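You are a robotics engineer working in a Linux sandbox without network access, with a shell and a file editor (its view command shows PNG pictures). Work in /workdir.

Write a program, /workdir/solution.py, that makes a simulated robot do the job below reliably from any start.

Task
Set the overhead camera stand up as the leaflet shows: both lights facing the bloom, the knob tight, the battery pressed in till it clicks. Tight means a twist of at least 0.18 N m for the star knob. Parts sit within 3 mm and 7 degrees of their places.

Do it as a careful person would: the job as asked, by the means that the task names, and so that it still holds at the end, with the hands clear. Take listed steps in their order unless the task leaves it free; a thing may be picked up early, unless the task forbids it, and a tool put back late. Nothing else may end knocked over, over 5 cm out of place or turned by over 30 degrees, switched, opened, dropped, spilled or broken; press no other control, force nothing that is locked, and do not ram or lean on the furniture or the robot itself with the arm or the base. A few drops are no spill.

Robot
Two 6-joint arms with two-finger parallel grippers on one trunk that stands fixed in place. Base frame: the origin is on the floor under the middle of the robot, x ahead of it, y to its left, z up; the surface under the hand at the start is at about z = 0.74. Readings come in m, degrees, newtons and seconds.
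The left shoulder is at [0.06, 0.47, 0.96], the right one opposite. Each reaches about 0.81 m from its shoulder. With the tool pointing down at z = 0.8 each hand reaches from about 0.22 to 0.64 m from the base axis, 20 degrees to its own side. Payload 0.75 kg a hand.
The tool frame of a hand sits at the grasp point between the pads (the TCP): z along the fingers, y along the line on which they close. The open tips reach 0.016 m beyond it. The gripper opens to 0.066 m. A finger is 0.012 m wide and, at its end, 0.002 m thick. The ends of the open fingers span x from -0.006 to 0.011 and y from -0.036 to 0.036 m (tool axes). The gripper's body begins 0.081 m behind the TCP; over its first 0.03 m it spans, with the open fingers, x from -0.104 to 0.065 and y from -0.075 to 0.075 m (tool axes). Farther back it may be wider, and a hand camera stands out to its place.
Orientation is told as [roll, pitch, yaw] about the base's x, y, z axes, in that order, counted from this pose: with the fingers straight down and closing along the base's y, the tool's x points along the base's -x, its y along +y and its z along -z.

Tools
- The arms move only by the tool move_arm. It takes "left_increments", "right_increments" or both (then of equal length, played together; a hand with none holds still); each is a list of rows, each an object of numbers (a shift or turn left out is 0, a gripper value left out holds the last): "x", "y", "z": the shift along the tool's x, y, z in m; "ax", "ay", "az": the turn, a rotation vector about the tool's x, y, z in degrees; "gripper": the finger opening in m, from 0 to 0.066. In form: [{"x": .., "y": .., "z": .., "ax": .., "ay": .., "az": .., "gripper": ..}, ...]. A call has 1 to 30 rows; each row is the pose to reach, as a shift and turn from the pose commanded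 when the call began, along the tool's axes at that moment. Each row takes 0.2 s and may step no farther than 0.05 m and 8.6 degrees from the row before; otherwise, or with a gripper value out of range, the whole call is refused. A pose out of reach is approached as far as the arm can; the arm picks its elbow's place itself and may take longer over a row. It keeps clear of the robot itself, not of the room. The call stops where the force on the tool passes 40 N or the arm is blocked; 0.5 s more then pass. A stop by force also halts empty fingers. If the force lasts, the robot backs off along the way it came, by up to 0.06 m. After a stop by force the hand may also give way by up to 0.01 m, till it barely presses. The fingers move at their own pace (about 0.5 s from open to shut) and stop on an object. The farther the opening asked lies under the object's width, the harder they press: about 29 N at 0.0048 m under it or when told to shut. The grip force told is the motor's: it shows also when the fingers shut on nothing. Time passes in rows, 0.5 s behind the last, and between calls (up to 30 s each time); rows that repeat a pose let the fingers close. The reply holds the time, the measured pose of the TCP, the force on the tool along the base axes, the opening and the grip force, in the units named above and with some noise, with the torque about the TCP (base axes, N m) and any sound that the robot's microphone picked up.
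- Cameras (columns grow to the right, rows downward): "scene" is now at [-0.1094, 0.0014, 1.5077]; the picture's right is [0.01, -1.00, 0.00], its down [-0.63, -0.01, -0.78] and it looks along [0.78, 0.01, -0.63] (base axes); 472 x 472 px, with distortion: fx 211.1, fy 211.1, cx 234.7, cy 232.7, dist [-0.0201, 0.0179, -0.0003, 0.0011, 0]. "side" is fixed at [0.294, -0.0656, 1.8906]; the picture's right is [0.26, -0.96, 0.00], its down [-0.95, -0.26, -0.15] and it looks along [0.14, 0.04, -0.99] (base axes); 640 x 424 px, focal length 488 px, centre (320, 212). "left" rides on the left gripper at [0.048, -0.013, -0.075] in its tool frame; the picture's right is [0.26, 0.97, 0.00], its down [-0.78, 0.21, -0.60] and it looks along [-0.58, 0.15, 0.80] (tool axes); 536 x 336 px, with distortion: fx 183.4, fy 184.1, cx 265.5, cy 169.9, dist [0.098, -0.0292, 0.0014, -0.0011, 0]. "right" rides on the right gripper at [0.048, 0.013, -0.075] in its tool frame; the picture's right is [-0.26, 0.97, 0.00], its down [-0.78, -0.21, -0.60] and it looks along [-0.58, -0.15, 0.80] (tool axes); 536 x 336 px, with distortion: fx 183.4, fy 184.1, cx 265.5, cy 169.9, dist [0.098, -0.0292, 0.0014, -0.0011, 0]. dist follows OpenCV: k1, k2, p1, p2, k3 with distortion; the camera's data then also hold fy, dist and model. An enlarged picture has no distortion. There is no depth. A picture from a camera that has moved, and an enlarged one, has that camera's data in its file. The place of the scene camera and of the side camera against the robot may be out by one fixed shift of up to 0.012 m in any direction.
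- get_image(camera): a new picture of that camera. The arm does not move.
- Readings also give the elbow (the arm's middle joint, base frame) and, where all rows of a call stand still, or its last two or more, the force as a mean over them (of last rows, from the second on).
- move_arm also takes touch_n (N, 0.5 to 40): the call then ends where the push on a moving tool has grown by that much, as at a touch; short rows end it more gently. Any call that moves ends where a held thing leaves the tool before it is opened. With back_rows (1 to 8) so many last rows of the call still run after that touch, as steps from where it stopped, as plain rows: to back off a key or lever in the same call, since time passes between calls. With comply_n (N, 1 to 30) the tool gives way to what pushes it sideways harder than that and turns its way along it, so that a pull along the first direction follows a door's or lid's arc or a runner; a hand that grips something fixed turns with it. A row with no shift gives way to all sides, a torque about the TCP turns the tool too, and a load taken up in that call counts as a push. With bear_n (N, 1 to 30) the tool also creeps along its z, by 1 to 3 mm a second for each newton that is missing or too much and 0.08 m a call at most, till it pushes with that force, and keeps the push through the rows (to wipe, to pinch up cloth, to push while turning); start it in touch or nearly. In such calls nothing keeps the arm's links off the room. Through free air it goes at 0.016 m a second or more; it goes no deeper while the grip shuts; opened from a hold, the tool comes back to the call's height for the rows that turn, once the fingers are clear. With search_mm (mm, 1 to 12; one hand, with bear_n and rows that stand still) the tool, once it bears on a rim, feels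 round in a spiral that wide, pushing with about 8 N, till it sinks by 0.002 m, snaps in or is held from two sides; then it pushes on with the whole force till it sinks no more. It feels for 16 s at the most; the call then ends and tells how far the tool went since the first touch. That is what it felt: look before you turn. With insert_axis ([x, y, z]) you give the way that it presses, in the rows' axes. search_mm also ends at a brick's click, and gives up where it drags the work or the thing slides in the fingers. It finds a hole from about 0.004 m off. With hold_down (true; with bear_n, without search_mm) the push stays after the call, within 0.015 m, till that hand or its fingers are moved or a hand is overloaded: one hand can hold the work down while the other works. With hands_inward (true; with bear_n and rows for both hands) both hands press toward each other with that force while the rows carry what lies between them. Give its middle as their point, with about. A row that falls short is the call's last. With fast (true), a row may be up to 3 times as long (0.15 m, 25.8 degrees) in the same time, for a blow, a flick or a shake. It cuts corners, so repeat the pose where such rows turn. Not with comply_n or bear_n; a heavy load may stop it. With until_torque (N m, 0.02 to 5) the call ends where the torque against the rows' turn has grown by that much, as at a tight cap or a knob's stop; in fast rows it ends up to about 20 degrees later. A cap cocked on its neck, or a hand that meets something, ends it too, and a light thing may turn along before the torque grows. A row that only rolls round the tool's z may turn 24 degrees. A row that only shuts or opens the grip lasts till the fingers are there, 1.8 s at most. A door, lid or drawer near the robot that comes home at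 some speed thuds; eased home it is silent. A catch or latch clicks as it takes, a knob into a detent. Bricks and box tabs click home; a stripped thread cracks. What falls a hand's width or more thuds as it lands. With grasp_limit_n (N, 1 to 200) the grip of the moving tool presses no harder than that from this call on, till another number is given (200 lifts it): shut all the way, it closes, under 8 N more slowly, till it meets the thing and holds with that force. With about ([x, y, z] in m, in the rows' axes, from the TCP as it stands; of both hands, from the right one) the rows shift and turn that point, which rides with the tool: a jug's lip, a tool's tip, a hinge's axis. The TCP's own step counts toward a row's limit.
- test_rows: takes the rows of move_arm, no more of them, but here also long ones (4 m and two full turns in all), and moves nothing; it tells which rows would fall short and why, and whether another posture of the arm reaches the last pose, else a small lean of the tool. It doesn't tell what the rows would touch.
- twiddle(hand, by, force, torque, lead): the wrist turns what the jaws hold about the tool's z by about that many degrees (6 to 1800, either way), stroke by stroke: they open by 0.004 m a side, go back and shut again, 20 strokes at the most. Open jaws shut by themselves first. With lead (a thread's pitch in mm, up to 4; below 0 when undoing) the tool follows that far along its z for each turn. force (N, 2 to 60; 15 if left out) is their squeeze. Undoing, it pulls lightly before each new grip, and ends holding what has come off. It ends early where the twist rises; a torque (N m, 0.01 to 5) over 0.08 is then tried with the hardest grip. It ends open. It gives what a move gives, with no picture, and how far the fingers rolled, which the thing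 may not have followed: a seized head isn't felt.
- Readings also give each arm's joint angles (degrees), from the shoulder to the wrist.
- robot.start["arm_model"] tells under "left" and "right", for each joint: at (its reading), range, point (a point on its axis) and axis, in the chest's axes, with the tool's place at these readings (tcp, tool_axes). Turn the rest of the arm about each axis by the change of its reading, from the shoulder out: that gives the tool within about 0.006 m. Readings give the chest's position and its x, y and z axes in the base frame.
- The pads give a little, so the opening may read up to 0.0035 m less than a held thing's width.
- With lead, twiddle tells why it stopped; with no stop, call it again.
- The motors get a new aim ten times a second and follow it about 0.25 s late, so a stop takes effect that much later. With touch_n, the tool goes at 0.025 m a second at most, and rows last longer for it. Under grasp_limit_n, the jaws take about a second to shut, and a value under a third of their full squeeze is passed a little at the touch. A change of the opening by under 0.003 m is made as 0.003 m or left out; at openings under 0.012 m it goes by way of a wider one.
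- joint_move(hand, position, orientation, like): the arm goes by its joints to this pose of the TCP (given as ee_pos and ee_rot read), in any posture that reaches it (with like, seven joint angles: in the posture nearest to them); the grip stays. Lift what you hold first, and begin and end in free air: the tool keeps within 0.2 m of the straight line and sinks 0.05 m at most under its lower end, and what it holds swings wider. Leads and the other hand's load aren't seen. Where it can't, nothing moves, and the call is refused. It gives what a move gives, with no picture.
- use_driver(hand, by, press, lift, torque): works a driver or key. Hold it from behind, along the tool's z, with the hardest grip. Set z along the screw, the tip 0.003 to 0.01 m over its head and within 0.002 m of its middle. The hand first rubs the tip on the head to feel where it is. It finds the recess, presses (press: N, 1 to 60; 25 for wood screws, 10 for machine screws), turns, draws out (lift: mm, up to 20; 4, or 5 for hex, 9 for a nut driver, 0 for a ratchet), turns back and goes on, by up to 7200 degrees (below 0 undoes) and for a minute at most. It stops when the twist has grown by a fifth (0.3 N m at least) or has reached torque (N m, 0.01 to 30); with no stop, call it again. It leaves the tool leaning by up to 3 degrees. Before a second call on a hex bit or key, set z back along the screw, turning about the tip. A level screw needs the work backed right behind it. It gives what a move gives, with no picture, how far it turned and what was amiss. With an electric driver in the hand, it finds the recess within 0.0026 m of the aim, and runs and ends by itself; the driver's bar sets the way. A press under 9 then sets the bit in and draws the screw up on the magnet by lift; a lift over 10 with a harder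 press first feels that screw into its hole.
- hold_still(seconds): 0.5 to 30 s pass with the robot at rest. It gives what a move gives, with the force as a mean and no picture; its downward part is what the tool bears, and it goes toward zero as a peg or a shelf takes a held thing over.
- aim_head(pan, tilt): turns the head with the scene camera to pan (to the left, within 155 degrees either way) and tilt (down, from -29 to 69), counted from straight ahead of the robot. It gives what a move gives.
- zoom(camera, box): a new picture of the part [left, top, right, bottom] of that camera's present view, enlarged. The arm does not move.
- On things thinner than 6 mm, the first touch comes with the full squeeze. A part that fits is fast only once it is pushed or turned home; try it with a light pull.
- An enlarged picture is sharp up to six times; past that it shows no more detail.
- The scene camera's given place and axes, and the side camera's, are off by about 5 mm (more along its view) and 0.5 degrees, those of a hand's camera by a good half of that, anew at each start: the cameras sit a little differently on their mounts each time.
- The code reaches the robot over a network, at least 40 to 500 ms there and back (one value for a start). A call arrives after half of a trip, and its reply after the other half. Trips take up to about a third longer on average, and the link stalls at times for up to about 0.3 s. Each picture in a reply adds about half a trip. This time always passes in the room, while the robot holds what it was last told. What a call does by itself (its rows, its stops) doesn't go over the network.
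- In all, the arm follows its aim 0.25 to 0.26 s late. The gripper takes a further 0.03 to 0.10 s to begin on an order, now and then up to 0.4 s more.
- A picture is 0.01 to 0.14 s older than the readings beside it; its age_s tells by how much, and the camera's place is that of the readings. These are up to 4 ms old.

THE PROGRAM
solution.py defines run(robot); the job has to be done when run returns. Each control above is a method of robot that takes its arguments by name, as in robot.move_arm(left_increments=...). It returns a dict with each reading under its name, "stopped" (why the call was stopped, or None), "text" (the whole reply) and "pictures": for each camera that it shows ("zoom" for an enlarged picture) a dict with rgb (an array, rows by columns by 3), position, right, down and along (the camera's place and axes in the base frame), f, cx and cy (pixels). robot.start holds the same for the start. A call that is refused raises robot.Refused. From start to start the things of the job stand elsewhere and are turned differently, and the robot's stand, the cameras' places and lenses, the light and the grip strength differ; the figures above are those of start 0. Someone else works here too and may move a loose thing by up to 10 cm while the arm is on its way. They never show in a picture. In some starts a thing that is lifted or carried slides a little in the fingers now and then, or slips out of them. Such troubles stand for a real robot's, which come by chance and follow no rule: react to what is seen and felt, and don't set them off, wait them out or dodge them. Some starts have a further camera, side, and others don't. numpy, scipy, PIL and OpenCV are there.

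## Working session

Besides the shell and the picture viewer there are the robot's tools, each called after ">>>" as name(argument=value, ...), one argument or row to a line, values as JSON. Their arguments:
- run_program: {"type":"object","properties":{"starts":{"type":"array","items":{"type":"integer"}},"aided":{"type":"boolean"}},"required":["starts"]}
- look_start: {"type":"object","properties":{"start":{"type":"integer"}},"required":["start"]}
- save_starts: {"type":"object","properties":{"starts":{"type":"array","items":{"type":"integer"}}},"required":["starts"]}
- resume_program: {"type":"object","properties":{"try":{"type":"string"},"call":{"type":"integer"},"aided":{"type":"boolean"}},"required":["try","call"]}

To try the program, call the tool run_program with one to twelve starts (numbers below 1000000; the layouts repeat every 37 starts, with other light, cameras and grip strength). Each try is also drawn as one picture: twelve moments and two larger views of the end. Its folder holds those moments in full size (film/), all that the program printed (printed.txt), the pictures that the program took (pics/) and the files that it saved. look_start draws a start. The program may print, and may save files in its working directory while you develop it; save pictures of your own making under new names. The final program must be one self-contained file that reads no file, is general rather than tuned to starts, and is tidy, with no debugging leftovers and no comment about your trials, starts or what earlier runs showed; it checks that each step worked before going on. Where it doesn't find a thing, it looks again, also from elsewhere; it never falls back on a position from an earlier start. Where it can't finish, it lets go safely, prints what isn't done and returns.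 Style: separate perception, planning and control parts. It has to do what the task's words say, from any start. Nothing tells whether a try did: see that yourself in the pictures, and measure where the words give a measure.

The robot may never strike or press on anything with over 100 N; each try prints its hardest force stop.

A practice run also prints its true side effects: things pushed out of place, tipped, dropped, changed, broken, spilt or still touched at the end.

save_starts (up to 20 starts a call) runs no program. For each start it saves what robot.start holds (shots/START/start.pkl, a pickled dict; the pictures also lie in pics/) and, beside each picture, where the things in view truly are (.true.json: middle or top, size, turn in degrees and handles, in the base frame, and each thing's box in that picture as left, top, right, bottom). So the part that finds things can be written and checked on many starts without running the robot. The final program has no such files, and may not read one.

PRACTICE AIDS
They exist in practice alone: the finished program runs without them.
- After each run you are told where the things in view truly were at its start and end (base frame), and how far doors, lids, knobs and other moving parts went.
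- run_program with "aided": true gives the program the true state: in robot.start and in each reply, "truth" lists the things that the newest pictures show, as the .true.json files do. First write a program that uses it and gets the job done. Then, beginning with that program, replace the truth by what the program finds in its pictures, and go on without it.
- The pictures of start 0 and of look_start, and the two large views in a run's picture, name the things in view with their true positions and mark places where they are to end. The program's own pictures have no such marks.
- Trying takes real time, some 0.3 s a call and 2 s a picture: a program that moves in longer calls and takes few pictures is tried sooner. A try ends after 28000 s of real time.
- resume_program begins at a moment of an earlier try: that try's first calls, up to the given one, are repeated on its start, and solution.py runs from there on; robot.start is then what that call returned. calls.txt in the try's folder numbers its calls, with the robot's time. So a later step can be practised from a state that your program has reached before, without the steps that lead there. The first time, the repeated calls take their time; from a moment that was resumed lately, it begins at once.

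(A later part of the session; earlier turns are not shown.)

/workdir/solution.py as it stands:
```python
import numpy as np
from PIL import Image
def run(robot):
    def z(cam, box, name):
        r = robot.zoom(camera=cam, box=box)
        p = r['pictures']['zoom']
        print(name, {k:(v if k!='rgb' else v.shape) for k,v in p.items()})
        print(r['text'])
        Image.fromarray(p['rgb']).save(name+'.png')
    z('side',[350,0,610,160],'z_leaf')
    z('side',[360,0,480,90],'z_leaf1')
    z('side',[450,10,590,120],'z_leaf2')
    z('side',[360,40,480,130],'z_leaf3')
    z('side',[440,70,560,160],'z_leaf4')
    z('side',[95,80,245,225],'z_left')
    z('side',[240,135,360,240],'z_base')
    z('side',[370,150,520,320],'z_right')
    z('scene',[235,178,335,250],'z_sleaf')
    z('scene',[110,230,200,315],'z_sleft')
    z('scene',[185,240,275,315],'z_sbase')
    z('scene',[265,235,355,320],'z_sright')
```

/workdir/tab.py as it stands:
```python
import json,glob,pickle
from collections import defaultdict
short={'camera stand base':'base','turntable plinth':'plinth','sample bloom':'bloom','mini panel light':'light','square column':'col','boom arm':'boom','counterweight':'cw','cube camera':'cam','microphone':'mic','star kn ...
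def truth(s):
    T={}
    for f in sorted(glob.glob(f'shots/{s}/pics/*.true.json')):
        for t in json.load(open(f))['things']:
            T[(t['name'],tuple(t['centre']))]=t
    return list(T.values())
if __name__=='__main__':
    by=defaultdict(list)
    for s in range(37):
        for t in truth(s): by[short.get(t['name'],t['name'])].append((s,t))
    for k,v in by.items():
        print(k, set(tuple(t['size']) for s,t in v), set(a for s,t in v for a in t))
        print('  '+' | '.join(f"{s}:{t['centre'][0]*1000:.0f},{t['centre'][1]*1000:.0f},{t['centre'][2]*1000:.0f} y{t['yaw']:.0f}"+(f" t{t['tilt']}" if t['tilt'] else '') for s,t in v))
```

View /tmp/a.png

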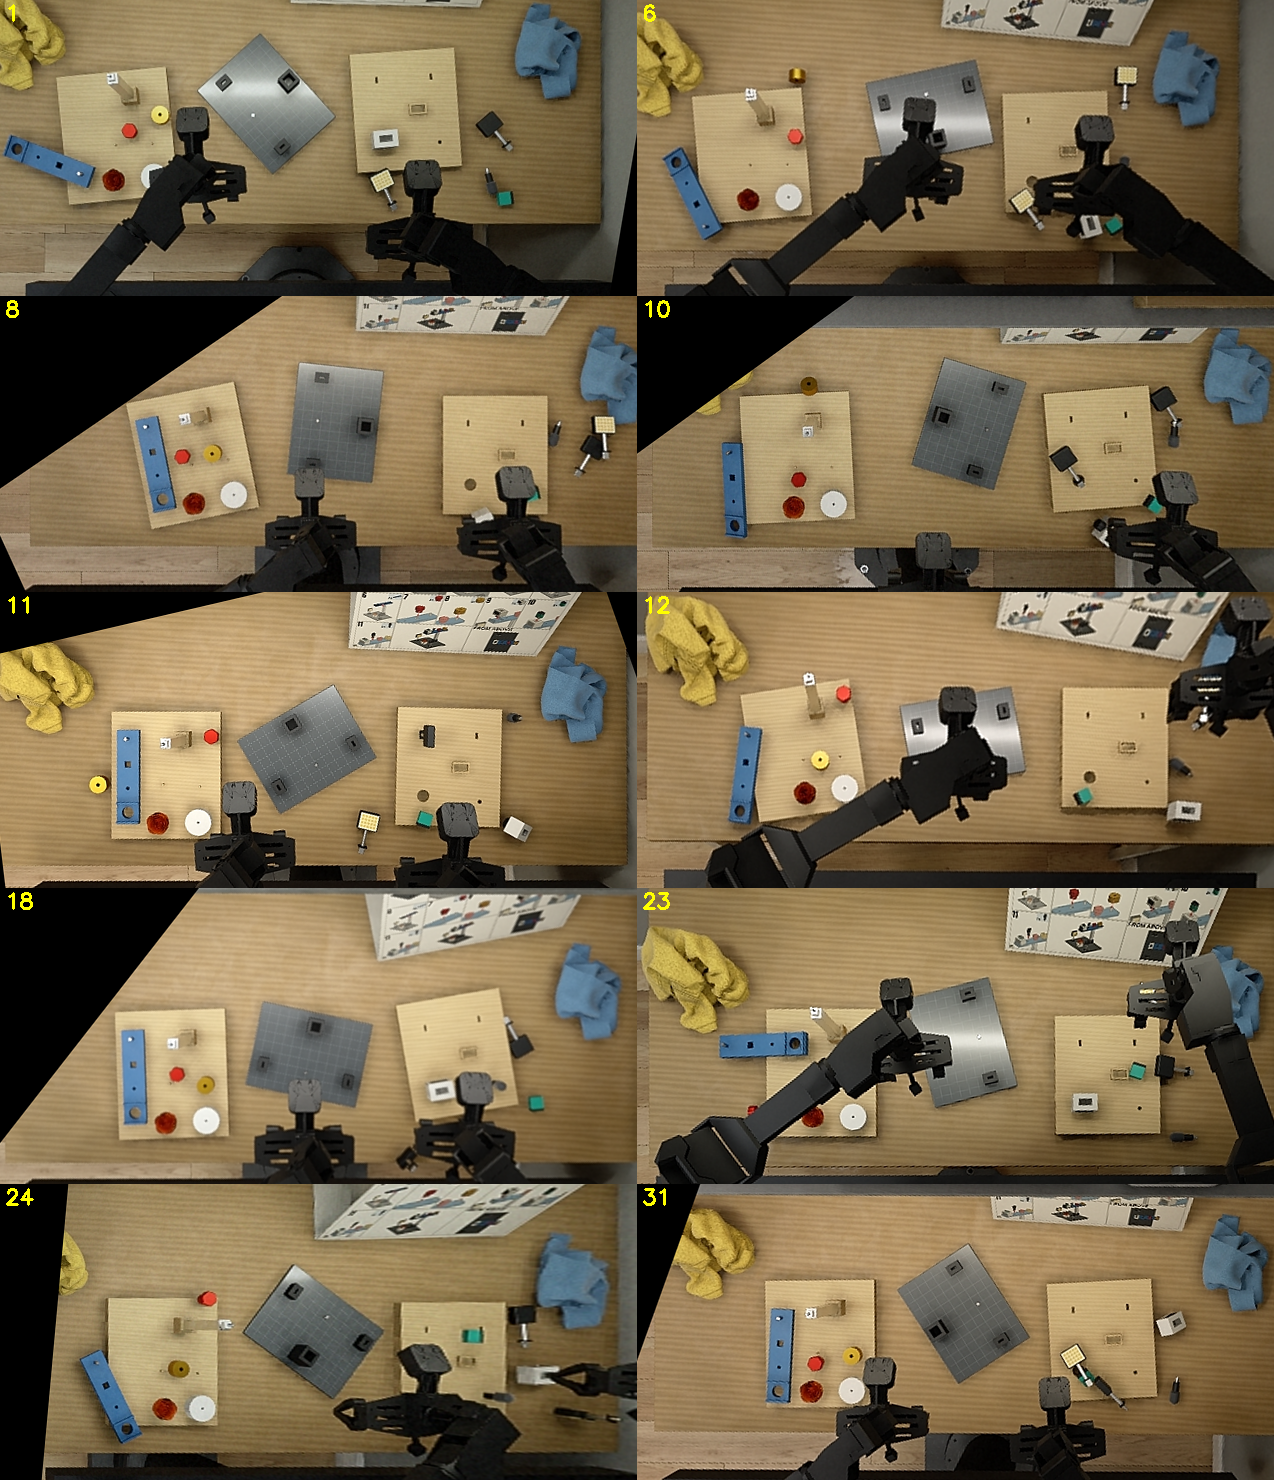

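```bash
mkdir -p /workdir/dev; cd /workdir; cat > dev/mini.py <<'EOF'
import numpy as np, time, pickle
from scipy.spatial.transform import Rotation as Rot
R0=np.diag([-1.,1,-1])
def rpy2R(r): return Rot.from_euler('xyz',r,degrees=True).as_matrix()@R0
def R2rpy(R): return Rot.from_matrix(R@R0).as_euler('xyz',degrees=True)
def brief(r,h):
    return f"t={r['t']} pos={r[h+'_ee_pos']} rot={r[h+'_ee_rot']} F={r[h+'_force']} T={r[h+'_torque']} gap={r[h+'_finger_gap']} gf={r[h+'_grip_force']} stop={r['stopped']}"
EOF
cat dev/mini.py > solution.py; cat >> solution.py <<'EOF'
def run(robot):
    import os, sys
    print(os.cpu_count(), sys.version, os.getcwd())
    t=time.time(); a=np.random.rand(500,500); [a@a for _ in range(20)]; print('mat',time.time()-t)
    t=time.time(); s=0
    for i in range(3000000): s+=i
    print('py',time.time()-t)
    def call(name,**k):
        t=time.time()
        try:
            r=getattr(robot,name)(**k)
        except robot.Refused as e:
            print(name,'refused',e); return None
        print('==',name,{a:b for a,b in k.items() if 'incr' not in a},'%.2fs'%(time.time()-t),list(r['pictures']), type(r['pictures']))
        return r
    r=call('move_arm',left_increments=[{'y':0.03*(i+1)} for i in range(6)])
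    print(r['text']); print([k for k in r])
    r=call('hold_still',seconds=1); print(brief(r,'left'))
    r=call('joint_move',hand='left',position=[0.3,0.5,1.05],orientation=[0,0,0]); print(r['text'])
    r=call('joint_move',hand='right',position=[0.3,-0.5,1.05],orientation=[0,0,0]); print(brief(r,'right'))
    r=call('test_rows',left_increments=[{'x':-0.5}]); print(r['text'])
    r=call('get_image',camera='scene'); print(r['text'])
    r=call('get_image',camera='left')
    r=call('zoom',camera='left',box=[200,100,334,184]); print(r['text'])
    r=call('aim_head',pan=0,tilt=50); print(r['text'])
    for i in range(3):
        r=call('move_arm',left_increments=[{'z':0.002}]); print(brief(r,'left'))
    for i in range(3):
        r=call('move_arm',left_increments=[{'z':-0.002}]); print(brief(r,'left'))
    for i in range(3):
        r=call('move_arm',left_increments=[{'y':0.002}]); print(brief(r,'left'))
    for i in range(3):
        r=call('move_arm',left_increments=[{'y':-0.002}]); print(brief(r,'left'))
    for i in range(3):
        r=call('move_arm',left_increments=[{'x':0.002}]); print(brief(r,'left'))
    for i in range(3):
        r=call('move_arm',left_increments=[{'x':-0.002}]); print(brief(r,'left'))
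    r=call('move_arm',left_increments=[{'x':0}]*3); print(brief(r,'left'))
EOF
```

```text
(no output)
```

>>> run_program(
  starts=[29],
)

```text
start 29: the program ran to its end; ended at 23 s after 28 calls; force stops 0; side effects: none; picture: runs/005_start29/film.png
truly, at the start (base frame, m): camera stand base middle [0.464, -0.067, 0.762], turned 18.0 degrees; turntable plinth middle [0.305, 0.165, 0.768], turned -90.0 degrees; sample bloom middle [0.305, 0.25, 0.769], turned -90.0 degrees; mini panel light middle [0.475, -0.34, 0.791], turned -90.0 degrees; mini panel light middle [0.508, -0.624, 0.763], turned 142.0 degrees; square column middle [0.485, 0.2, 0.845], turned -90.0 degrees; boom arm middle [0.403, 0.32, 0.772], turned -90.0 degrees; counterweight middle [0.358, 0.389, 0.75], turned -152.0 degrees; cube camera middle [0.34, -0.345, 0.767], turned -90.0 degrees; microphone middle [0.411, -0.556, 0.751], turned -46.0 degrees; star knob middle [0.541, 0.164, 0.771], turned -174.0 degrees; camera battery middle [0.308, -0.566, 0.747], turned 1.0 degrees; camera gear board middle [0.405, -0.4, 0.753], turned -90.0 degrees; camera stand leaflet middle [0.761, -0.328, 0.873], turned -99.0 degrees; stand parts board middle [0.405, 0.24, 0.764], turned -90.0 degrees; blue linen napkin middle [0.577, -0.66, 0.76], its own corners [[0.561, -0.663, 0.741], [0.506, -0.72, 0.741], [0.592, -0.692, 0.786], [0.693, -0.637, 0.741]], 16% lying open
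truly, at the end (base frame, m): camera stand base middle [0.464, -0.067, 0.762], turned 18.0 degrees; turntable plinth middle [0.305, 0.165, 0.768], turned -90.0 degrees; sample bloom middle [0.305, 0.25, 0.769], turned -90.0 degrees; mini panel light middle [0.475, -0.34, 0.791], turned -90.0 degrees; mini panel light middle [0.508, -0.624, 0.763], turned 142.0 degrees; square column middle [0.485, 0.2, 0.845], turned -90.0 degrees; boom arm middle [0.403, 0.32, 0.772], turned -90.0 degrees; counterweight middle [0.358, 0.389, 0.75], turned -152.0 degrees; cube camera middle [0.34, -0.345, 0.767], turned -90.0 degrees; microphone middle [0.411, -0.556, 0.751], turned -46.0 degrees; star knob middle [0.541, 0.164, 0.771], turned -174.0 degrees; camera battery middle [0.308, -0.566, 0.747], turned 1.0 degrees; camera gear board middle [0.405, -0.4, 0.753], turned -90.0 degrees; stand parts board middle [0.405, 0.24, 0.764], turned -90.0 degrees; yellow t-shirt middle [0.618, 0.518, 0.775], its own corners (two of the hem, then the upper outer ends) [[0.678, 0.543, 0.741], [0.628, 0.496, 0.741], [0.514, 0.53, 0.742], [0.594, 0.558, 0.741]], the middle of its top edge [0.603, 0.539, 0.817], 17% lying open; blue linen napkin middle [0.577, -0.66, 0.76], its own corners [[0.561, -0.663, 0.741], [0.506, -0.72, 0.741], [0.592, -0.692, 0.786], [0.693, -0.637, 0.741]], 16% lying open
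=None
== move_arm {} 0.21s [] <class 'dict'>
t=12.0 pos=[0.3004, 0.5, 1.0398] rot=[-0.2, 1.5, -0.2] F=[2.6, -0.9, -2.9] T=[0.06, -0.14, 0.0] gap=0.0659 gf=0.0 stop=None
== move_arm {} 0.31s [] <class 'dict'>
t=12.8 pos=[0.2991, 0.4999, 1.0402] rot=[-0.2, 1.8, -0.2] F=[0.6, -0.4, -5.4] T=[0.07, -0.13, 0.05] gap=0.0659 gf=0.0 stop=None
== move_arm {} 0.22s [] <class 'dict'>
t=13.5 pos=[0.2986, 0.5013, 1.0406] rot=[-0.2, 1.8, -0.2] F=[0.7, -1.3, -4.9] T=[0.04, -0.12, 0.05] gap=0.0659 gf=0.0 stop=None
== move_arm {} 0.24s [] <class 'dict'>
t=14.3 pos=[0.2988, 0.5032, 1.041] rot=[-0.3, 1.8, -0.3] F=[0.4, -1.5, -5.9] T=[0.1, -0.13, 0.03] gap=0.0659 gf=0.1 stop=None
== move_arm {} 0.22s [] <class 'dict'>
t=15.1 pos=[0.2986, 0.5053, 1.0414] rot=[-0.3, 1.7, -0.3] F=[1.7, -0.2, -4.4] T=[0.02, -0.11, 0.01] gap=0.0659 gf=0.1 stop=None
== move_arm {} 0.20s [] <class 'dict'>
t=15.8 pos=[0.2989, 0.5048, 1.0418] rot=[-0.2, 1.7, -0.2] F=[-0.8, 1.3, -5.1] T=[0.02, -0.13, -0.02] gap=0.0659 gf=0.1 stop=None
== move_arm {} 0.20s [] <class 'dict'>
t=16.6 pos=[0.2991, 0.5034, 1.0422] rot=[-0.2, 1.6, -0.2] F=[0.6, 1.1, -4.5] T=[0.05, -0.15, -0.03] gap=0.0659 gf=0.1 stop=None
== move_arm {} 0.20s [] <class 'dict'>
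t=17.4 pos=[0.2994, 0.5011, 1.0421] rot=[-0.2, 1.6, -0.1] F=[2.0, 1.0, -3.4] T=[0.03, -0.02, -0.05] gap=0.0659 gf=0.1 stop=None
== move_arm {} 0.36s [] <class 'dict'>
t=18.1 pos=[0.2992, 0.5009, 1.0432] rot=[-0.2, 1.4, -0.1] F=[4.0, 1.6, -0.5] T=[0.03, -0.11, -0.01] gap=0.0659 gf=0.1 stop=None
== move_arm {} 0.22s [] <class 'dict'>
t=18.9 pos=[0.2984, 0.5008, 1.0448] rot=[-0.1, 1.0, -0.1] F=[6.4, 0.8, 1.2] T=[0.04, -0.15, -0.03] gap=0.0659 gf=0.1 stop=None
== move_arm {} 0.21s [] <class 'dict'>
t=19.6 pos=[0.2973, 0.5006, 1.045] rot=[-0.1, 1.0, -0.2] F=[7.7, 1.2, 3.6] T=[0.04, -0.13, -0.01] gap=0.0659 gf=0.0 stop=None
== move_arm {} 0.23s [] <class 'dict'>
t=20.4 pos=[0.2971, 0.5006, 1.0449] rot=[-0.1, 1.0, -0.2] F=[3.1, 2.0, 0.6] T=[-0.02, -0.08, -0.01] gap=0.0659 gf=0.1 stop=None
== move_arm {} 0.22s [] <class 'dict'>
t=21.2 pos=[0.2971, 0.5006, 1.045] rot=[-0.1, 1.0, -0.2] F=[0.0, 0.3, -0.8] T=[0.02, 0.01, 0.0] gap=0.0659 gf=0.0 stop=None
== move_arm {} 0.20s [] <class 'dict'>
t=21.9 pos=[0.2972, 0.5003, 1.0451] rot=[-0.1, 1.0, -0.1] F=[-3.8, 0.3, -2.4] T=[0.01, 0.06, -0.03] gap=0.0659 gf=0.1 stop=None
== move_arm {} 0.27s [] <class 'dict'>
t=23.1 pos=[0.2975, 0.5002, 1.0454] rot=[-0.1, 0.9, -0.1] F=[-3.2, -0.4, -3.2] T=[-0.01, 0.04, 0.01] gap=0.0659 gf=0.0 stop=None
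```

```bash
cd /workdir; cat $(ls -d runs/* | tail -1)/printed.txt;  ls $(ls -d runs/* | tail -1)/pics | head -30
```

```text
2 3.13.15 (main, Aug  5 2026, 12:25:43) [GCC 15.3.0] /workdir/runs/005_start29
mat 0.07436037063598633
py 0.08755350112915039
== move_arm {} 0.51s [] <class 'dict'>
t: 1.9
left_ee_pos: [0.289, 0.2176, 1.0362]
left_ee_rot: [1.1, 0.7, -0.1]
left_force: [6.1, -6.3, 4.2]
left_torque: [0.14, 0.09, -0.02]
left_finger_gap: 0.0659
left_grip_force: 0.1
left_joint angles: [47.9, -2.4, 0.0, 97.5, -0.1, 86.3, 47.7]
left_elbow: [0.091, 0.4349, 1.2621]
right_ee_pos: [0.4521, -0.3717, 1.0177]
right_ee_rot: [-0.3, 0.5, 0.1]
right_force: [-3.4, -0.3, -0.8]
right_torque: [0.01, -0.15, -0.01]
right_finger_gap: 0.0659
right_grip_force: 0.1
right_joint angles: [14.1, 9.4, 0.0, 86.1, -0.1, 85.2, 14.0]
right_elbow: [0.165, -0.4441, 1.246]
left joints allow a turn about the tool's z of: [220.0, -120.0]
chest position: [-0.0001, -0.0002, 0.96]
chest axes: [[1.0, 0.0, 0.0], [0.0, 1.0, 0.0], [0.0, 0.0, 1.0]]
head pan, tilt: [-9.0, 57.9]
['stopped', 'text', 't', 'left_ee_pos', 'left_ee_rot', 'left_force', 'left_torque', 'left_finger_gap', 'left_grip_force', 'left_joint angles', 'left_elbow', 'right_ee_pos', 'right_ee_rot', 'right_force', 'right_torque', 'right_finger_gap', 'right_grip_force', 'right_joint angles', 'right_elbow', "left joints allow a turn about the tool's z of", 'chest position', 'chest axes', 'head pan, tilt', 'pictures']
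== hold_still {'seconds': 1} 0.35s [] <class 'dict'>
t=3.5 pos=[0.2889, 0.2187, 1.0355] rot=[1.1, 0.8, 0.0] F=[5.5, -6.9, 3.2] T=[0.12, 0.04, 0.01] gap=0.0659 gf=0.0 stop=None
== joint_move {'hand': 'left', 'position': [0.3, 0.5, 1.05], 'orientation': [0, 0, 0]} 0.63s [] <class 'dict'>
t: 5.3
left_ee_pos: [0.3033, 0.5, 1.045]
left_ee_rot: [-0.1, 1.0, -0.3]
left_force: [7.9, 0.6, 2.6]
left_torque: [0.08, -0.2, -0.01]
left_finger_gap: 0.0659
left_grip_force: 0.1
left_joint angles: [-7.0, -20.8, 0.0, 114.0, -0.1, 87.8, -7.3]
left_elbow: [0.01, 0.4641, 1.2619]
right_ee_pos: [0.4522, -0.3718, 1.018]
right_ee_rot: [-0.2, 0.5, 0.1]
right_force: [-2.0, -0.3, -0.7]
right_torque: [0.0, -0.14, 0.01]
right_finger_gap: 0.0659
right_grip_force: 0.0
right_joint angles: [14.1, 9.4, 0.0, 86.0, -0.1, 85.2, 14.0]
right_elbow: [0.165, -0.4441, 1.246]
chest position: [-0.0001, -0.0002, 0.96]
chest axes: [[1.0, 0.0, 0.0], [0.0, 1.0, 0.0], [0.0, 0.0, 1.0]]
head pan, tilt: [-9.0, 57.9]
== joint_move {'hand': 'right', 'position': [0.3, -0.5, 1.05], 'orientation': [0, 0, 0]} 0.59s [] <class 'dict'>
t=6.7 pos=[0.3038, -0.4998, 1.0451] rot=[-0.2, 0.9, -0.1] F=[6.8, -0.5, 1.5] T=[-0.08, -0.24, -0.01] gap=0.0659 gf=0.1 stop=None
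== test_rows {} 0.10s [] <class 'dict'>
left hand would fall short: row 1 (row 1: the arm is stretched; short by 0.209 m and 0.0 degrees; no clear posture reaches the last pose from here)
== get_image {'camera': 'scene'} 0.37s ['scene'] <class 'dict'>
taken
== get_image {'camera': 'left'} 0.32s ['left'] <class 'dict'>
== zoom {'camera': 'left', 'box': [200, 100, 334, 184]} 0.26s ['zoom'] <class 'dict'>
4.01 times; it has an f, cx and cy of its own
== aim_head {'pan': 0, 'tilt': 50} 0.25s [] <class 'dict'>
t: 8.2
left_ee_pos: [0.3025, 0.5001, 1.0447]
left_ee_rot: [-0.1, 1.1, -0.2]
left_force: [6.6, 0.0, 2.3]
left_torque: [0.07, -0.15, 0.02]
left_finger_gap: 0.0659
left_grip_force: 0.1
left_joint angles: [-7.1, -20.9, 0.0, 114.1, 0.0, 87.9, -7.3]
left_elbow: [0.0093, 0.464, 1.262]
right_ee_pos: [0.3025, -0.5002, 1.0447]
right_ee_rot: [-0.1, 1.0, -0.1]
right_force: [7.5, -0.1, 1.8]
right_torque: [-0.04, -0.25, -0.06]
right_finger_gap: 0.0659
right_grip_force: 0.0
right_joint angles: [-6.9, -20.9, 0.0, 114.2, -0.3, 87.8, -6.8]
right_elbow: [0.0089, -0.4641, 1.2611]
chest position: [-0.0001, -0.0002, 0.96]
chest axes: [[1.0, 0.0, 0.0], [0.0, 1.0, 0.0], [0.0, 0.0, 1.0]]
head pan, tilt: [0.0, 50.1]
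== move_arm {} 0.21s [] <class 'dict'>
t=8.9 pos=[0.302, 0.5, 1.0432] rot=[-0.1, 1.2, -0.2] F=[6.5, -0.2, 3.4] T=[0.03, 0.19, 0.03] gap=0.0659 gf=0.1 stop=None
== move_arm {} 0.21s [] <class 'dict'>
t=9.7 pos=[0.3013, 0.4999, 1.0415] rot=[-0.2, 1.3, -0.2] F=[7.1, 0.4, 3.2] T=[0.04, 0.15, 0.0] gap=0.0659 gf=0.1 stop=None
== move_arm {} 0.20s [] <class 'dict'>
t=10.5 pos=[0.3013, 0.4999, 1.0398] rot=[-0.2, 1.2, -0.2] F=[7.9, 0.5, 2.8] T=[0.01, 0.21, 0.01] gap=0.0659 gf=0.0 stop=None
== move_arm {} 0.20s [] <class 'dict'>
t=11.2 pos=[0.3012, 0.4999, 1.0397] rot=[-0.2, 1.2, -0.2] F=[4.8, -0.3, 0.5] T=[0.05, -0.08, -0.04] gap=0.0659 gf=0.1 stop=None
== move_arm {} 0.21s [] <class 'dict'>
t=12.0 pos=[0.3004, 0.5, 1.0398] rot=[-0.2, 1.5, -0.2] F=[2.6, -0.9, -2.9] T=[0.06, -0.14, 0.0] gap=0.0659 gf=0.0 stop=None
== move_arm {} 0.31s [] <class 'dict'>
t=12.8 pos=[0.2991, 0.4999, 1.0402] rot=[-0.2, 1.8, -0.2] F=[0.6, -0.4, -5.4] T=[0.07, -0.13, 0.05] gap=0.0659 gf=0.0 stop=None
== move_arm {} 0.22s [] <class 'dict'>
t=13.5 pos=[0.2986, 0.5013, 1.0406] rot=[-0.2, 1.8, -0.2] F=[0.7, -1.3, -4.9] T=[0.04, -0.12, 0.05] gap=0.0659 gf=0.0 stop=None
== move_arm {} 0.24s [] <class 'dict'>
t=14.3 pos=[0.2988, 0.5032, 1.041] rot=[-0.3, 1.8, -0.3] F=[0.4, -1.5, -5.9] T=[0.1, -0.13, 0.03] gap=0.0659 gf=0.1 stop=None
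== move_arm {} 0.22s [] <class 'dict'>
t=15.1 pos=[0.2986, 0.5053, 1.0414] rot=[-0.3, 1.7, -0.3] F=[1.7, -0.2, -4.4] T=[0.02, -0.11, 0.01] gap=0.0659 gf=0.1 stop=None
== move_arm {} 0.20s [] <class 'dict'>
t=15.8 pos=[0.2989, 0.5048, 1.0418] rot=[-0.2, 1.7, -0.2] F=[-0.8, 1.3, -5.1] T=[0.02, -0.13, -0.02] gap=0.0659 gf=0.1 stop=None
== move_arm {} 0.20s [] <class 'dict'>
t=16.6 pos=[0.2991, 0.5034, 1.0422] rot=[-0.2, 1.6, -0.2] F=[0.6, 1.1, -4.5] T=[0.05, -0.15, -0.03] gap=0.0659 gf=0.1 stop=None
== move_arm {} 0.20s [] <class 'dict'>
t=17.4 pos=[0.2994, 0.5011, 1.0421] rot=[-0.2, 1.6, -0.1] F=[2.0, 1.0, -3.4] T=[0.03, -0.02, -0.05] gap=0.0659 gf=0.1 stop=None
== move_arm {} 0.36s [] <class 'dict'>
t=18.1 pos=[0.2992, 0.5009, 1.0432] rot=[-0.2, 1.4, -0.1] F=[4.0, 1.6, -0.5] T=[0.03, -0.11, -0.01] gap=0.0659 gf=0.1 stop=None
== move_arm {} 0.22s [] <class 'dict'>
t=18.9 pos=[0.2984, 0.5008, 1.0448] rot=[-0.1, 1.0, -0.1] F=[6.4, 0.8, 1.2] T=[0.04, -0.15, -0.03] gap=0.0659 gf=0.1 stop=None
== move_arm {} 0.21s [] <class 'dict'>
t=19.6 pos=[0.2973, 0.5006, 1.045] rot=[-0.1, 1.0, -0.2] F=[7.7, 1.2, 3.6] T=[0.04, -0.13, -0.01] gap=0.0659 gf=0.0 stop=None
== move_arm {} 0.23s [] <class 'dict'>
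t=20.4 pos=[0.2971, 0.5006, 1.0449] rot=[-0.1, 1.0, -0.2] F=[3.1, 2.0, 0.6] T=[-0.02, -0.08, -0.01] gap=0.0659 gf=0.1 stop=None
== move_arm {} 0.22s [] <class 'dict'>
t=21.2 pos=[0.2971, 0.5006, 1.045] rot=[-0.1, 1.0, -0.2] F=[0.0, 0.3, -0.8] T=[0.02, 0.01, 0.0] gap=0.0659 gf=0.0 stop=None
== move_arm {} 0.20s [] <class 'dict'>
t=21.9 pos=[0.2972, 0.5003, 1.0451] rot=[-0.1, 1.0, -0.1] F=[-3.8, 0.3, -2.4] T=[0.01, 0.06, -0.03] gap=0.0659 gf=0.1 stop=None
== move_arm {} 0.27s [] <class 'dict'>
t=23.1 pos=[0.2975, 0.5002, 1.0454] rot=[-0.1, 0.9, -0.1] F=[-3.2, -0.4, -3.2] T=[-0.01, 0.04, 0.01] gap=0.0659 gf=0.0 stop=None
000_left.json
000_left.png
000_right.json
000_right.png
000_scene.json
000_scene.png
000_side.json
000_side.png
007_scene.json
007_scene.png
008_left.json
008_left.png
009_zoom.json
009_zoom.png
```

```bash
cd /workdir
cat > dev/kin.py <<'EOF'
import numpy as np, pickle, cv2
from scipy.spatial.transform import Rotation as Rot
R0=np.diag([-1.,1,-1])
def rpy2R(r): return Rot.from_euler('xyz',r,degrees=True).as_matrix()@R0
def R2rpy(R): return Rot.from_matrix(R@R0).as_euler('xyz',degrees=True)
def Rx(a): c,s=np.cos(a),np.sin(a); return np.array([[1,0,0],[0,c,-s],[0,s,c]])
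def Ry(a): c,s=np.cos(a),np.sin(a); return np.array([[c,0,s],[0,1,0],[-s,0,c]])
def Rz(a): c,s=np.cos(a),np.sin(a); return np.array([[c,-s,0],[s,c,0],[0,0,1]])
def T(R=np.eye(3),p=(0,0,0)):
    M=np.eye(4); M[:3,:3]=R; M[:3,3]=p; return M
SG={'left':np.array([-1,1,1,-1,1,-1.]),'right':np.ones(6)}
SH={'left':np.array([0.06,0.47,0.96]),'right':np.array([0.06,-0.47,0.96])}
RT=np.array([[0,0,1],[0,1,0],[-1,0,0.]])
def fk(h,q):
    a=np.radians(q)*SG[h]
    R=Rz(a[0])@Ry(a[1]); p=SH[h]+R@[0.06,0,0.3]
    R=R@Ry(a[2]-np.pi/2); p=p+R@[0.3,0,0]
    R=R@Rx(a[3])@Ry(a[4])@Rx(a[5]); p=p+R@[0.2,0,0]
    return T(R@RT,p)
LO=np.array([-175,-104,2,-175,-105,-175.]); HI=np.array([175,70,178,175,126,175.])
def ik(h,M):
    w=M[:3,3]-0.2*M[:3,2]-SH[h]
    a0=np.arctan2(w[1],w[0]); r=np.hypot(w[0],w[1]); d=np.hypot(r,w[2]); L=np.hypot(.06,.3)
    if d>L+.3-1e-4: return []
    b=np.arccos((L*L+d*d-.09)/(2*L*d)); c=np.arccos((L*L+.09-d*d)/(2*L*.3))
    a1=np.arctan2(r,w[2])-b-np.arctan2(.06,.3); a2=np.pi-c+np.arctan2(.06,.3)
    W=(Rz(a0)@Ry(a1+a2-np.pi/2)).T@M[:3,:3]@RT.T
    out=[]
    for s in (1,-1):
        a4=s*np.arccos(np.clip(W[0,0],-1,1)); a3=np.arctan2(s*W[1,0],-s*W[2,0]); a5=np.arctan2(s*W[0,1],s*W[0,2])
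        q=np.degrees([a0,a1,a2,a3,a4,a5])*SG[h]
        if (q>LO).all() and (q<HI).all(): out.append(q)
    return out
def q6(r,h): return np.delete(np.array(r[h+'_joint angles']),2)
def q7(q): return [float(v) for v in np.insert(q,2,0)]
def pose(r,h): return T(rpy2R(r[h+'_ee_rot']),r[h+'_ee_pos'])
def proj(p,X):
    Q=np.asarray(X)-p['position']; z=Q@p['along']; x=Q@p['right']/z; y=Q@p['down']/z
    if 'dist' in p:
        k1,k2,p1,p2,k3=p['dist']; r2=x*x+y*y; g=1+k1*r2+k2*r2*r2
        x,y=x*g+2*p1*x*y+p2*(r2+2*x*x),y*g+p1*(r2+2*y*y)+2*p2*x*y
    return np.stack([p['cx']+p['f']*x,p['cy']+p.get('fy',p['f'])*y],-1)
short={'camera stand base':'base','turntable plinth':'plinth','sample bloom':'bloom','mini panel light':'light','square column':'col','boom arm':'boom','counterweight':'cw','cube camera':'cam','microphone':'mic','star knob':'knob','camera battery':'bat','stand parts board':'B1','camera gear board':'B2'}
if __name__=='__main__':
    for s in range(4):
        d=pickle.load(open(f'/workdir/shots/{s}/start.pkl','rb'))
        for h in SG:
            M=fk(h,q6(d,h)); P=pose(d,h)
            print(np.round((M[:3,3]-P[:3,3])*1000,1),np.round(Rot.from_matrix(M[:3,:3].T@P[:3,:3]).as_rotvec(degrees=True),2),np.round(ik(h,M)[0]-q6(d,h),3))
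            p=d['pictures'][h]; C=T(np.stack([p['right'],p['down'],p['along']],1),p['position']); print(np.round(np.linalg.inv(M)@C,4)[:3].tolist())
EOF
python3 dev/kin.py
cat > solution.py <<'EOF'
import sys; sys.path.insert(0,'/workdir/dev')
from kin import *
from PIL import Image
def run(robot):
    D=[]
    def keep(tag,r,key):
        p=r['pictures'][key]; D.append((tag,p,{k:v for k,v in r.items() if k not in('pictures','text')})); return p
    def zoom(cam,full,X,k,tag):
        u,v=proj(full,X); H,W=full['rgb'].shape[:2]; w,h=W/k/2,H/k/2
        u=np.clip(u,w,W-w); v=np.clip(v,h,H-h)
        return keep(tag,robot.zoom(camera=cam,box=[u-w,v-h,u+w,v+h]),'zoom')
    robot.joint_move(hand='left',position=[0.1,0.72,1.15],orientation=[0,0,0])
    robot.joint_move(hand='right',position=[0.22,-0.6,1.2],orientation=[0,0,0])
    robot.aim_head(pan=0,tilt=50)
    r=robot.get_image(camera='scene'); sc=keep('scene',r,'scene'); tr=r['truth']
    r=robot.get_image(camera='side'); sd=keep('side',r,'side')
    things={(t['name'],tuple(t['centre'])):t for t in tr+r['truth'] if t['name'] in short}
    things=[(short[t['name']]+str(i),t) for i,t in enumerate(things.values())]
    for n,t in things:
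        big=n[:4] in('base','boom') or n[0]=='B'
        zoom('scene',sc,t['centre'],5 if big else 6,'scene_'+n)
        zoom('side',sd,t['centre'],3.5 if big else 6,'side_'+n)
    for n,t in things:
        if n[0]=='B': continue
        c=np.array(t['centre']); h='left' if c[1]>0 else 'right'
        if n[:3]=='col': c[2]=0.92
        d=c-SH[h]; az=np.arctan2(d[1],d[0])
        for j,(da,tilt) in enumerate([(0,0),(0.9,0.35),(-0.9,0.35)]):
            R=Rz(az+da)@Ry(-tilt)@R0
            dist=0.25 if n[:4] in('base','boom') else 0.12
            p=c-R@np.array([-0.02,0,dist]); p[2]=max(p[2],0.96 if h=='left' else 0.87)
            if not ik(h,T(R,p)): continue
            try: robot.joint_move(hand=h,position=list(p),orientation=list(R2rpy(R)))
            except robot.Refused as e: print(n,e); continue
            robot.hold_still(seconds=0.5)
            f=keep(f'{h}full_{n}_{j}',robot.get_image(camera=h),h)
            zoom(h,f,c,2 if n[:4] in('base','boom') else 3.5,f'{h}_{n}_{j}')
        robot.joint_move(hand=h,position=[0.3,0.45 if h=='left' else -0.45,1.1],orientation=[0,0,0])
    pickle.dump((things,D),open('geo.pkl','wb'))
EOF
```

```text
[ 0.4  0.1 -0.9] [ 0.02 -0.14  0.  ] [ 0.  0. -0.  0.  0.  0.]
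[[0.2556, -0.7749, -0.5779, 0.0489], [0.9668, 0.2053, 0.152, -0.0136], [0.0009, -0.5977, 0.8017, -0.0747]]
[-0.2  0.3 -0.4] [-0.   -0.07 -0.  ] [ 0.  0. -0.  0.  0.  0.]
[[-0.2562, -0.7756, -0.5769, 0.0476], [0.9666, -0.2056, -0.1527, 0.0125], [-0.0002, -0.5968, 0.8023, -0.075]]
[-0.  -0.6 -0.2] [-0.02  0.   -0.08] [-0. -0.  0. -0. -0. -0.]
[[0.2571, -0.7752, -0.577, 0.0493], [0.9664, 0.2057, 0.1544, -0.0122], [-0.0009, -0.5974, 0.802, -0.074]]
[ 0.3  0.2 -0.5] [-0.06 -0.04  0.01] [ 0.  0.  0. -0. -0.  0.]
[[-0.256, -0.7753, -0.5774, 0.0487], [0.9666, -0.2064, -0.1516, 0.0118], [-0.0015, -0.5971, 0.8022, -0.0753]]
[ 0.1 -0.6  0. ] [ 0.02 -0.   -0.1 ] [ 0. -0. -0.  0.  0.  0.]
[[0.2582, -0.7748, -0.577, 0.0478], [0.9661, 0.2073, 0.154, -0.0115], [0.0003, -0.5972, 0.8022, -0.0738]]
[-0.1  0.3 -0.5] [-0.03 -0.1  -0.01] [ 0.  0.  0. -0. -0.  0.]
[[-0.2568, -0.7748, -0.5778, 0.0489], [0.9665, -0.2061, -0.1531, 0.0127], [-0.0004, -0.5976, 0.8017, -0.0749]]
[-0.2 -0.5 -0.5] [ 0.05 -0.09 -0.11] [ 0.  0. -0.  0.  0.  0.]
[[0.2579, -0.7727, -0.5803, 0.0472], [0.9662, 0.2071, 0.1536, -0.012], [0.0015, -0.6001, 0.7999, -0.0742]]
[ 0.1 -0.  -0.3] [-0.03 -0.09  0.1 ] [ 0.  0.  0.  0. -0.  0.]
[[-0.2559, -0.7736, -0.5797, 0.0487], [0.9666, -0.2057, -0.1522, 0.0135], [-0.0015, -0.5993, 0.8005, -0.0748]]
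```

>>> run_program(
  starts=[29,10],
  aided=true,
)

```text
start 29: the program ran to its end; ended at 153 s after 185 calls; force stops 0; side effects: none; picture: runs/006_start29/film.png
truly, at the start (base frame, m): camera stand base middle [0.464, -0.067, 0.762], turned 18.0 degrees; turntable plinth middle [0.305, 0.165, 0.768], turned -90.0 degrees; sample bloom middle [0.305, 0.25, 0.769], turned -90.0 degrees; mini panel light middle [0.475, -0.34, 0.791], turned -90.0 degrees; mini panel light middle [0.508, -0.624, 0.763], turned 142.0 degrees; square column middle [0.485, 0.2, 0.845], turned -90.0 degrees; boom arm middle [0.403, 0.32, 0.772], turned -90.0 degrees; counterweight middle [0.358, 0.389, 0.75], turned -152.0 degrees; cube camera middle [0.34, -0.345, 0.767], turned -90.0 degrees; microphone middle [0.411, -0.556, 0.751], turned -46.0 degrees; star knob middle [0.541, 0.164, 0.771], turned -174.0 degrees; camera battery middle [0.308, -0.566, 0.747], turned 1.0 degrees; camera gear board middle [0.405, -0.4, 0.753], turned -90.0 degrees; camera stand leaflet middle [0.761, -0.328, 0.873], turned -99.0 degrees; stand parts board middle [0.405, 0.24, 0.764], turned -90.0 degrees; blue linen napkin middle [0.577, -0.66, 0.76], its own corners [[0.561, -0.663, 0.741], [0.506, -0.72, 0.741], [0.592, -0.692, 0.786], [0.693, -0.637, 0.741]], 16% lying open
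truly, at the end (base frame, m): camera stand base middle [0.464, -0.067, 0.762], turned 18.0 degrees; turntable plinth middle [0.375, 0.161, 0.768], turned -81.0 degrees; sample bloom middle [0.361, 0.244, 0.769], turned -80.0 degrees; mini panel light middle [0.475, -0.34, 0.791], turned -90.0 degrees; mini panel light middle [0.508, -0.624, 0.763], turned 142.0 degrees; square column middle [0.546, 0.224, 0.845], turned -81.0 degrees; boom arm middle [0.446, 0.329, 0.772], turned -80.0 degrees; counterweight middle [0.358, 0.389, 0.75], turned -152.0 degrees; cube camera middle [0.34, -0.345, 0.767], turned -90.0 degrees; microphone middle [0.411, -0.556, 0.751], turned -46.0 degrees; star knob middle [0.607, 0.198, 0.771], turned -165.0 degrees; camera battery middle [0.308, -0.566, 0.747], turned 1.0 degrees; camera gear board middle [0.405, -0.4, 0.753], turned -90.0 degrees; stand parts board middle [0.461, 0.251, 0.764], turned -81.0 degrees

start 10: the program ran to its end; ended at 246 s after 181 calls; force stops 0; side effects: none; picture: runs/006_start10/film.png
truly, at the start (base frame, m): camera stand base middle [0.527, -0.025, 0.762], turned -17.0 degrees; turntable plinth middle [0.358, 0.274, 0.768], turned -87.0 degrees; sample bloom middle [0.354, 0.359, 0.769], turned -87.0 degrees; mini panel light middle [0.432, -0.241, 0.766], turned -68.0 degrees; mini panel light middle [0.559, -0.466, 0.748], turned 27.0 degrees; square column middle [0.536, 0.318, 0.845], turned -87.0 degrees; boom arm middle [0.383, 0.496, 0.762], turned -87.0 degrees; counterweight middle [0.611, 0.328, 0.759], turned -5.0 degrees; cube camera middle [0.297, -0.32, 0.758], turned -38.0 degrees; microphone middle [0.504, -0.473, 0.754], turned -82.0 degrees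; star knob middle [0.412, 0.349, 0.771], turned 67.0 degrees; camera battery middle [0.356, -0.421, 0.765], turned 146.0 degrees; camera gear board middle [0.473, -0.311, 0.753], turned -85.0 degrees; stand parts board middle [0.454, 0.354, 0.764], turned -87.0 degrees; camera stand leaflet middle [0.801, -0.306, 0.873], turned -90.0 degrees
truly, at the end (base frame, m): camera stand base middle [0.527, -0.025, 0.762], turned -17.0 degrees; turntable plinth middle [0.358, 0.274, 0.768], turned -87.0 degrees; sample bloom middle [0.354, 0.359, 0.769], turned -87.0 degrees; mini panel light middle [0.432, -0.241, 0.766], turned -68.0 degrees; mini panel light middle [0.559, -0.466, 0.748], turned 27.0 degrees; square column middle [0.537, 0.318, 0.845], turned -87.0 degrees; boom arm middle [0.383, 0.496, 0.762], turned -87.0 degrees; counterweight middle [0.611, 0.328, 0.759], turned -5.0 degrees; cube camera middle [0.297, -0.32, 0.758], turned -38.0 degrees; microphone middle [0.504, -0.473, 0.754], turned -82.0 degrees; star knob middle [0.412, 0.349, 0.771], turned 67.0 degrees; camera battery middle [0.356, -0.421, 0.765], turned 146.0 degrees; stand parts board middle [0.454, 0.354, 0.764], turned -87.0 degrees; camera gear board middle [0.473, -0.311, 0.753], turned -85.0 degrees
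```

```bash
cd /workdir; cat > dev/mont.py <<'EOF'
import pickle,sys,re,cv2,numpy as np
from PIL import Image
def mont(ims,cols,out='/tmp/a.png',scale=1):
    h=max(i.shape[0] for i in ims); w=max(i.shape[1] for i in ims)
    rows=(len(ims)+cols-1)//cols; W=np.zeros((rows*h,cols*w,3),np.uint8)
    for k,i in enumerate(ims): W[k//cols*h:k//cols*h+i.shape[0],k%cols*w:k%cols*w+i.shape[1]]=i
    if scale!=1: W=cv2.resize(W,None,fx=scale,fy=scale,interpolation=cv2.INTER_AREA)
    Image.fromarray(W).save(out)
def label(im,t):
    im=np.ascontiguousarray(im).copy(); cv2.putText(im,t,(3,14),0,0.45,(0,255,255),1); return im
if __name__=='__main__':
    things,D=pickle.load(open(sys.argv[1]+'/geo.pkl','rb'))
    ims=[label(p['rgb'],t) for t,p,r in D if re.search(sys.argv[2],t)]
    mont(ims,int(sys.argv[3]),scale=float(sys.argv[4]) if len(sys.argv)>4 else 1)
EOF
ls runs; python3 dev/mont.py runs/*_start29/../$(ls runs | grep start29 | tail -1) '^(left|right)_(?!base|boom).*_1$' 3 0.8 2>&1 | tail -1 ;python3 dev/mont.py runs/$(ls runs | grep start29 | tail -1) '^(left|right)_.*_1$' 3 0.85
```

```text
003_start0
005_start29
006_start10
006_start29
ValueError: invalid literal for int() with base 10: '^(left|right)_(?!base|boom).*_1$'
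```

View /tmp/a.png

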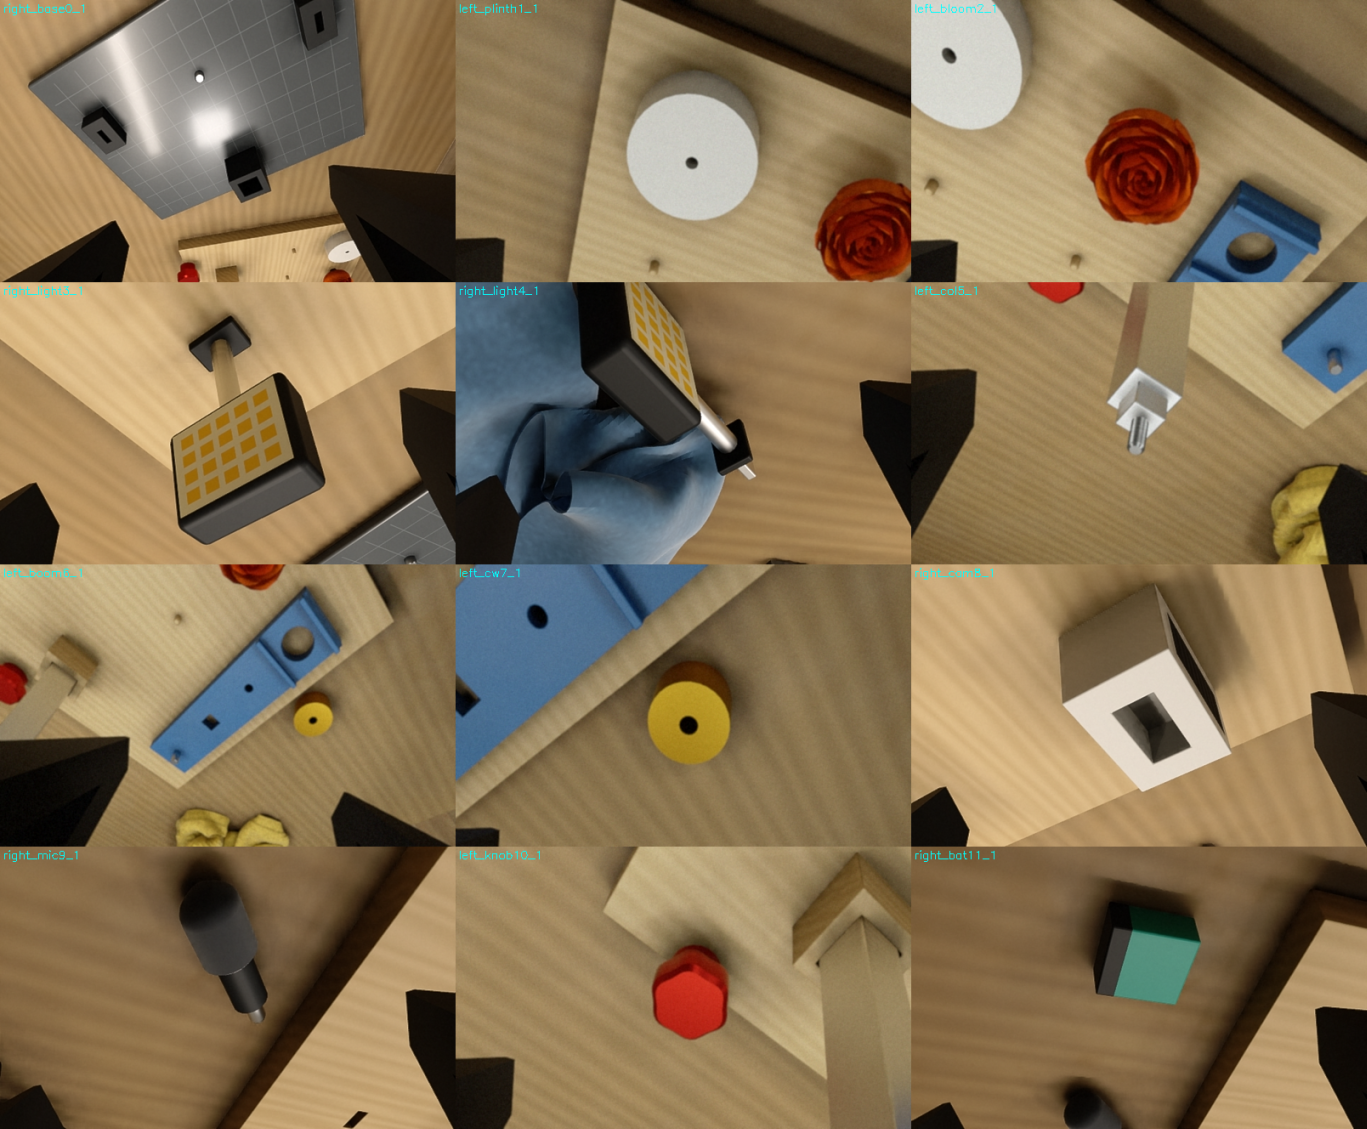

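```bash
cd /workdir; cat > dev/rect.py <<'EOF'
import sys; sys.path.insert(0,'/workdir/dev')
from kin import *; from mont import *
def rect(p,c,yaw,z,hx,hy,res=0.00025,step=0.01):
    xs=np.arange(-hx,hx,res); ys=np.arange(hy,-hy,-res); X,Y=np.meshgrid(xs,ys)
    P=np.stack([X,Y,0*X],-1)@Rz(np.radians(yaw)).T+[c[0],c[1],z]
    uv=proj(p,P).astype('f4'); im=cv2.remap(p['rgb'],uv[...,0]-.5,uv[...,1]-.5,cv2.INTER_CUBIC)
    im=(255*(im/255.)**0.7).astype('u1')
    for x in np.arange(-20,21)*step:
        if abs(x)<hx: u=int(round((x+hx)/res)); cv2.line(im,(u,0),(u,8),(0,255,0)); cv2.putText(im,'%d'%round(x*1000),(u-8,20),0,0.33,(0,255,0))
        if abs(x)<hy: v=int(round((hy-x)/res)); cv2.line(im,(0,v),(8,v),(0,255,0)); cv2.putText(im,'%d'%round(x*1000),(9,v+3),0,0.33,(0,255,0))
    return im
if __name__=='__main__':
    things,D=pickle.load(open('runs/006_start29/geo.pkl','rb')); P={t:p for t,p,r in D}; Th=dict(things)
    a=rect(P['side_base0'],Th['base0']['centre'],Th['base0']['yaw'],0.75,0.15,0.115,0.0003)
    b=rect(P['side_boom6'],Th['boom6']['centre'],Th['boom6']['yaw']+90,0.77,0.125,0.045,0.00025)
    Image.fromarray(np.vstack([a[:,:1000],b[:,:1000]])).save('/tmp/a.png')
    print(P['side_base0']['position'],Th['boom6'])
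    things,D=pickle.load(open('runs/006_start10/geo.pkl','rb'))
    mont([label(p['rgb'],t) for t,p,r in D if re.search('^(left|right)_(cam|light3|cw|mic).*_[012]$',t)],3,'/tmp/b.png',0.85)
EOF
python3 dev/rect.py
```

```text
[ 0.5486 -0.1058  2.273 ] {'name': 'boom arm', 'centre': [0.403, 0.32, 0.772], 'size': [0.048, 0.205, 0.028], 'yaw': -90.0, 'tilt': 0, 'foot_top_z': [0.758, 0.786]}
```

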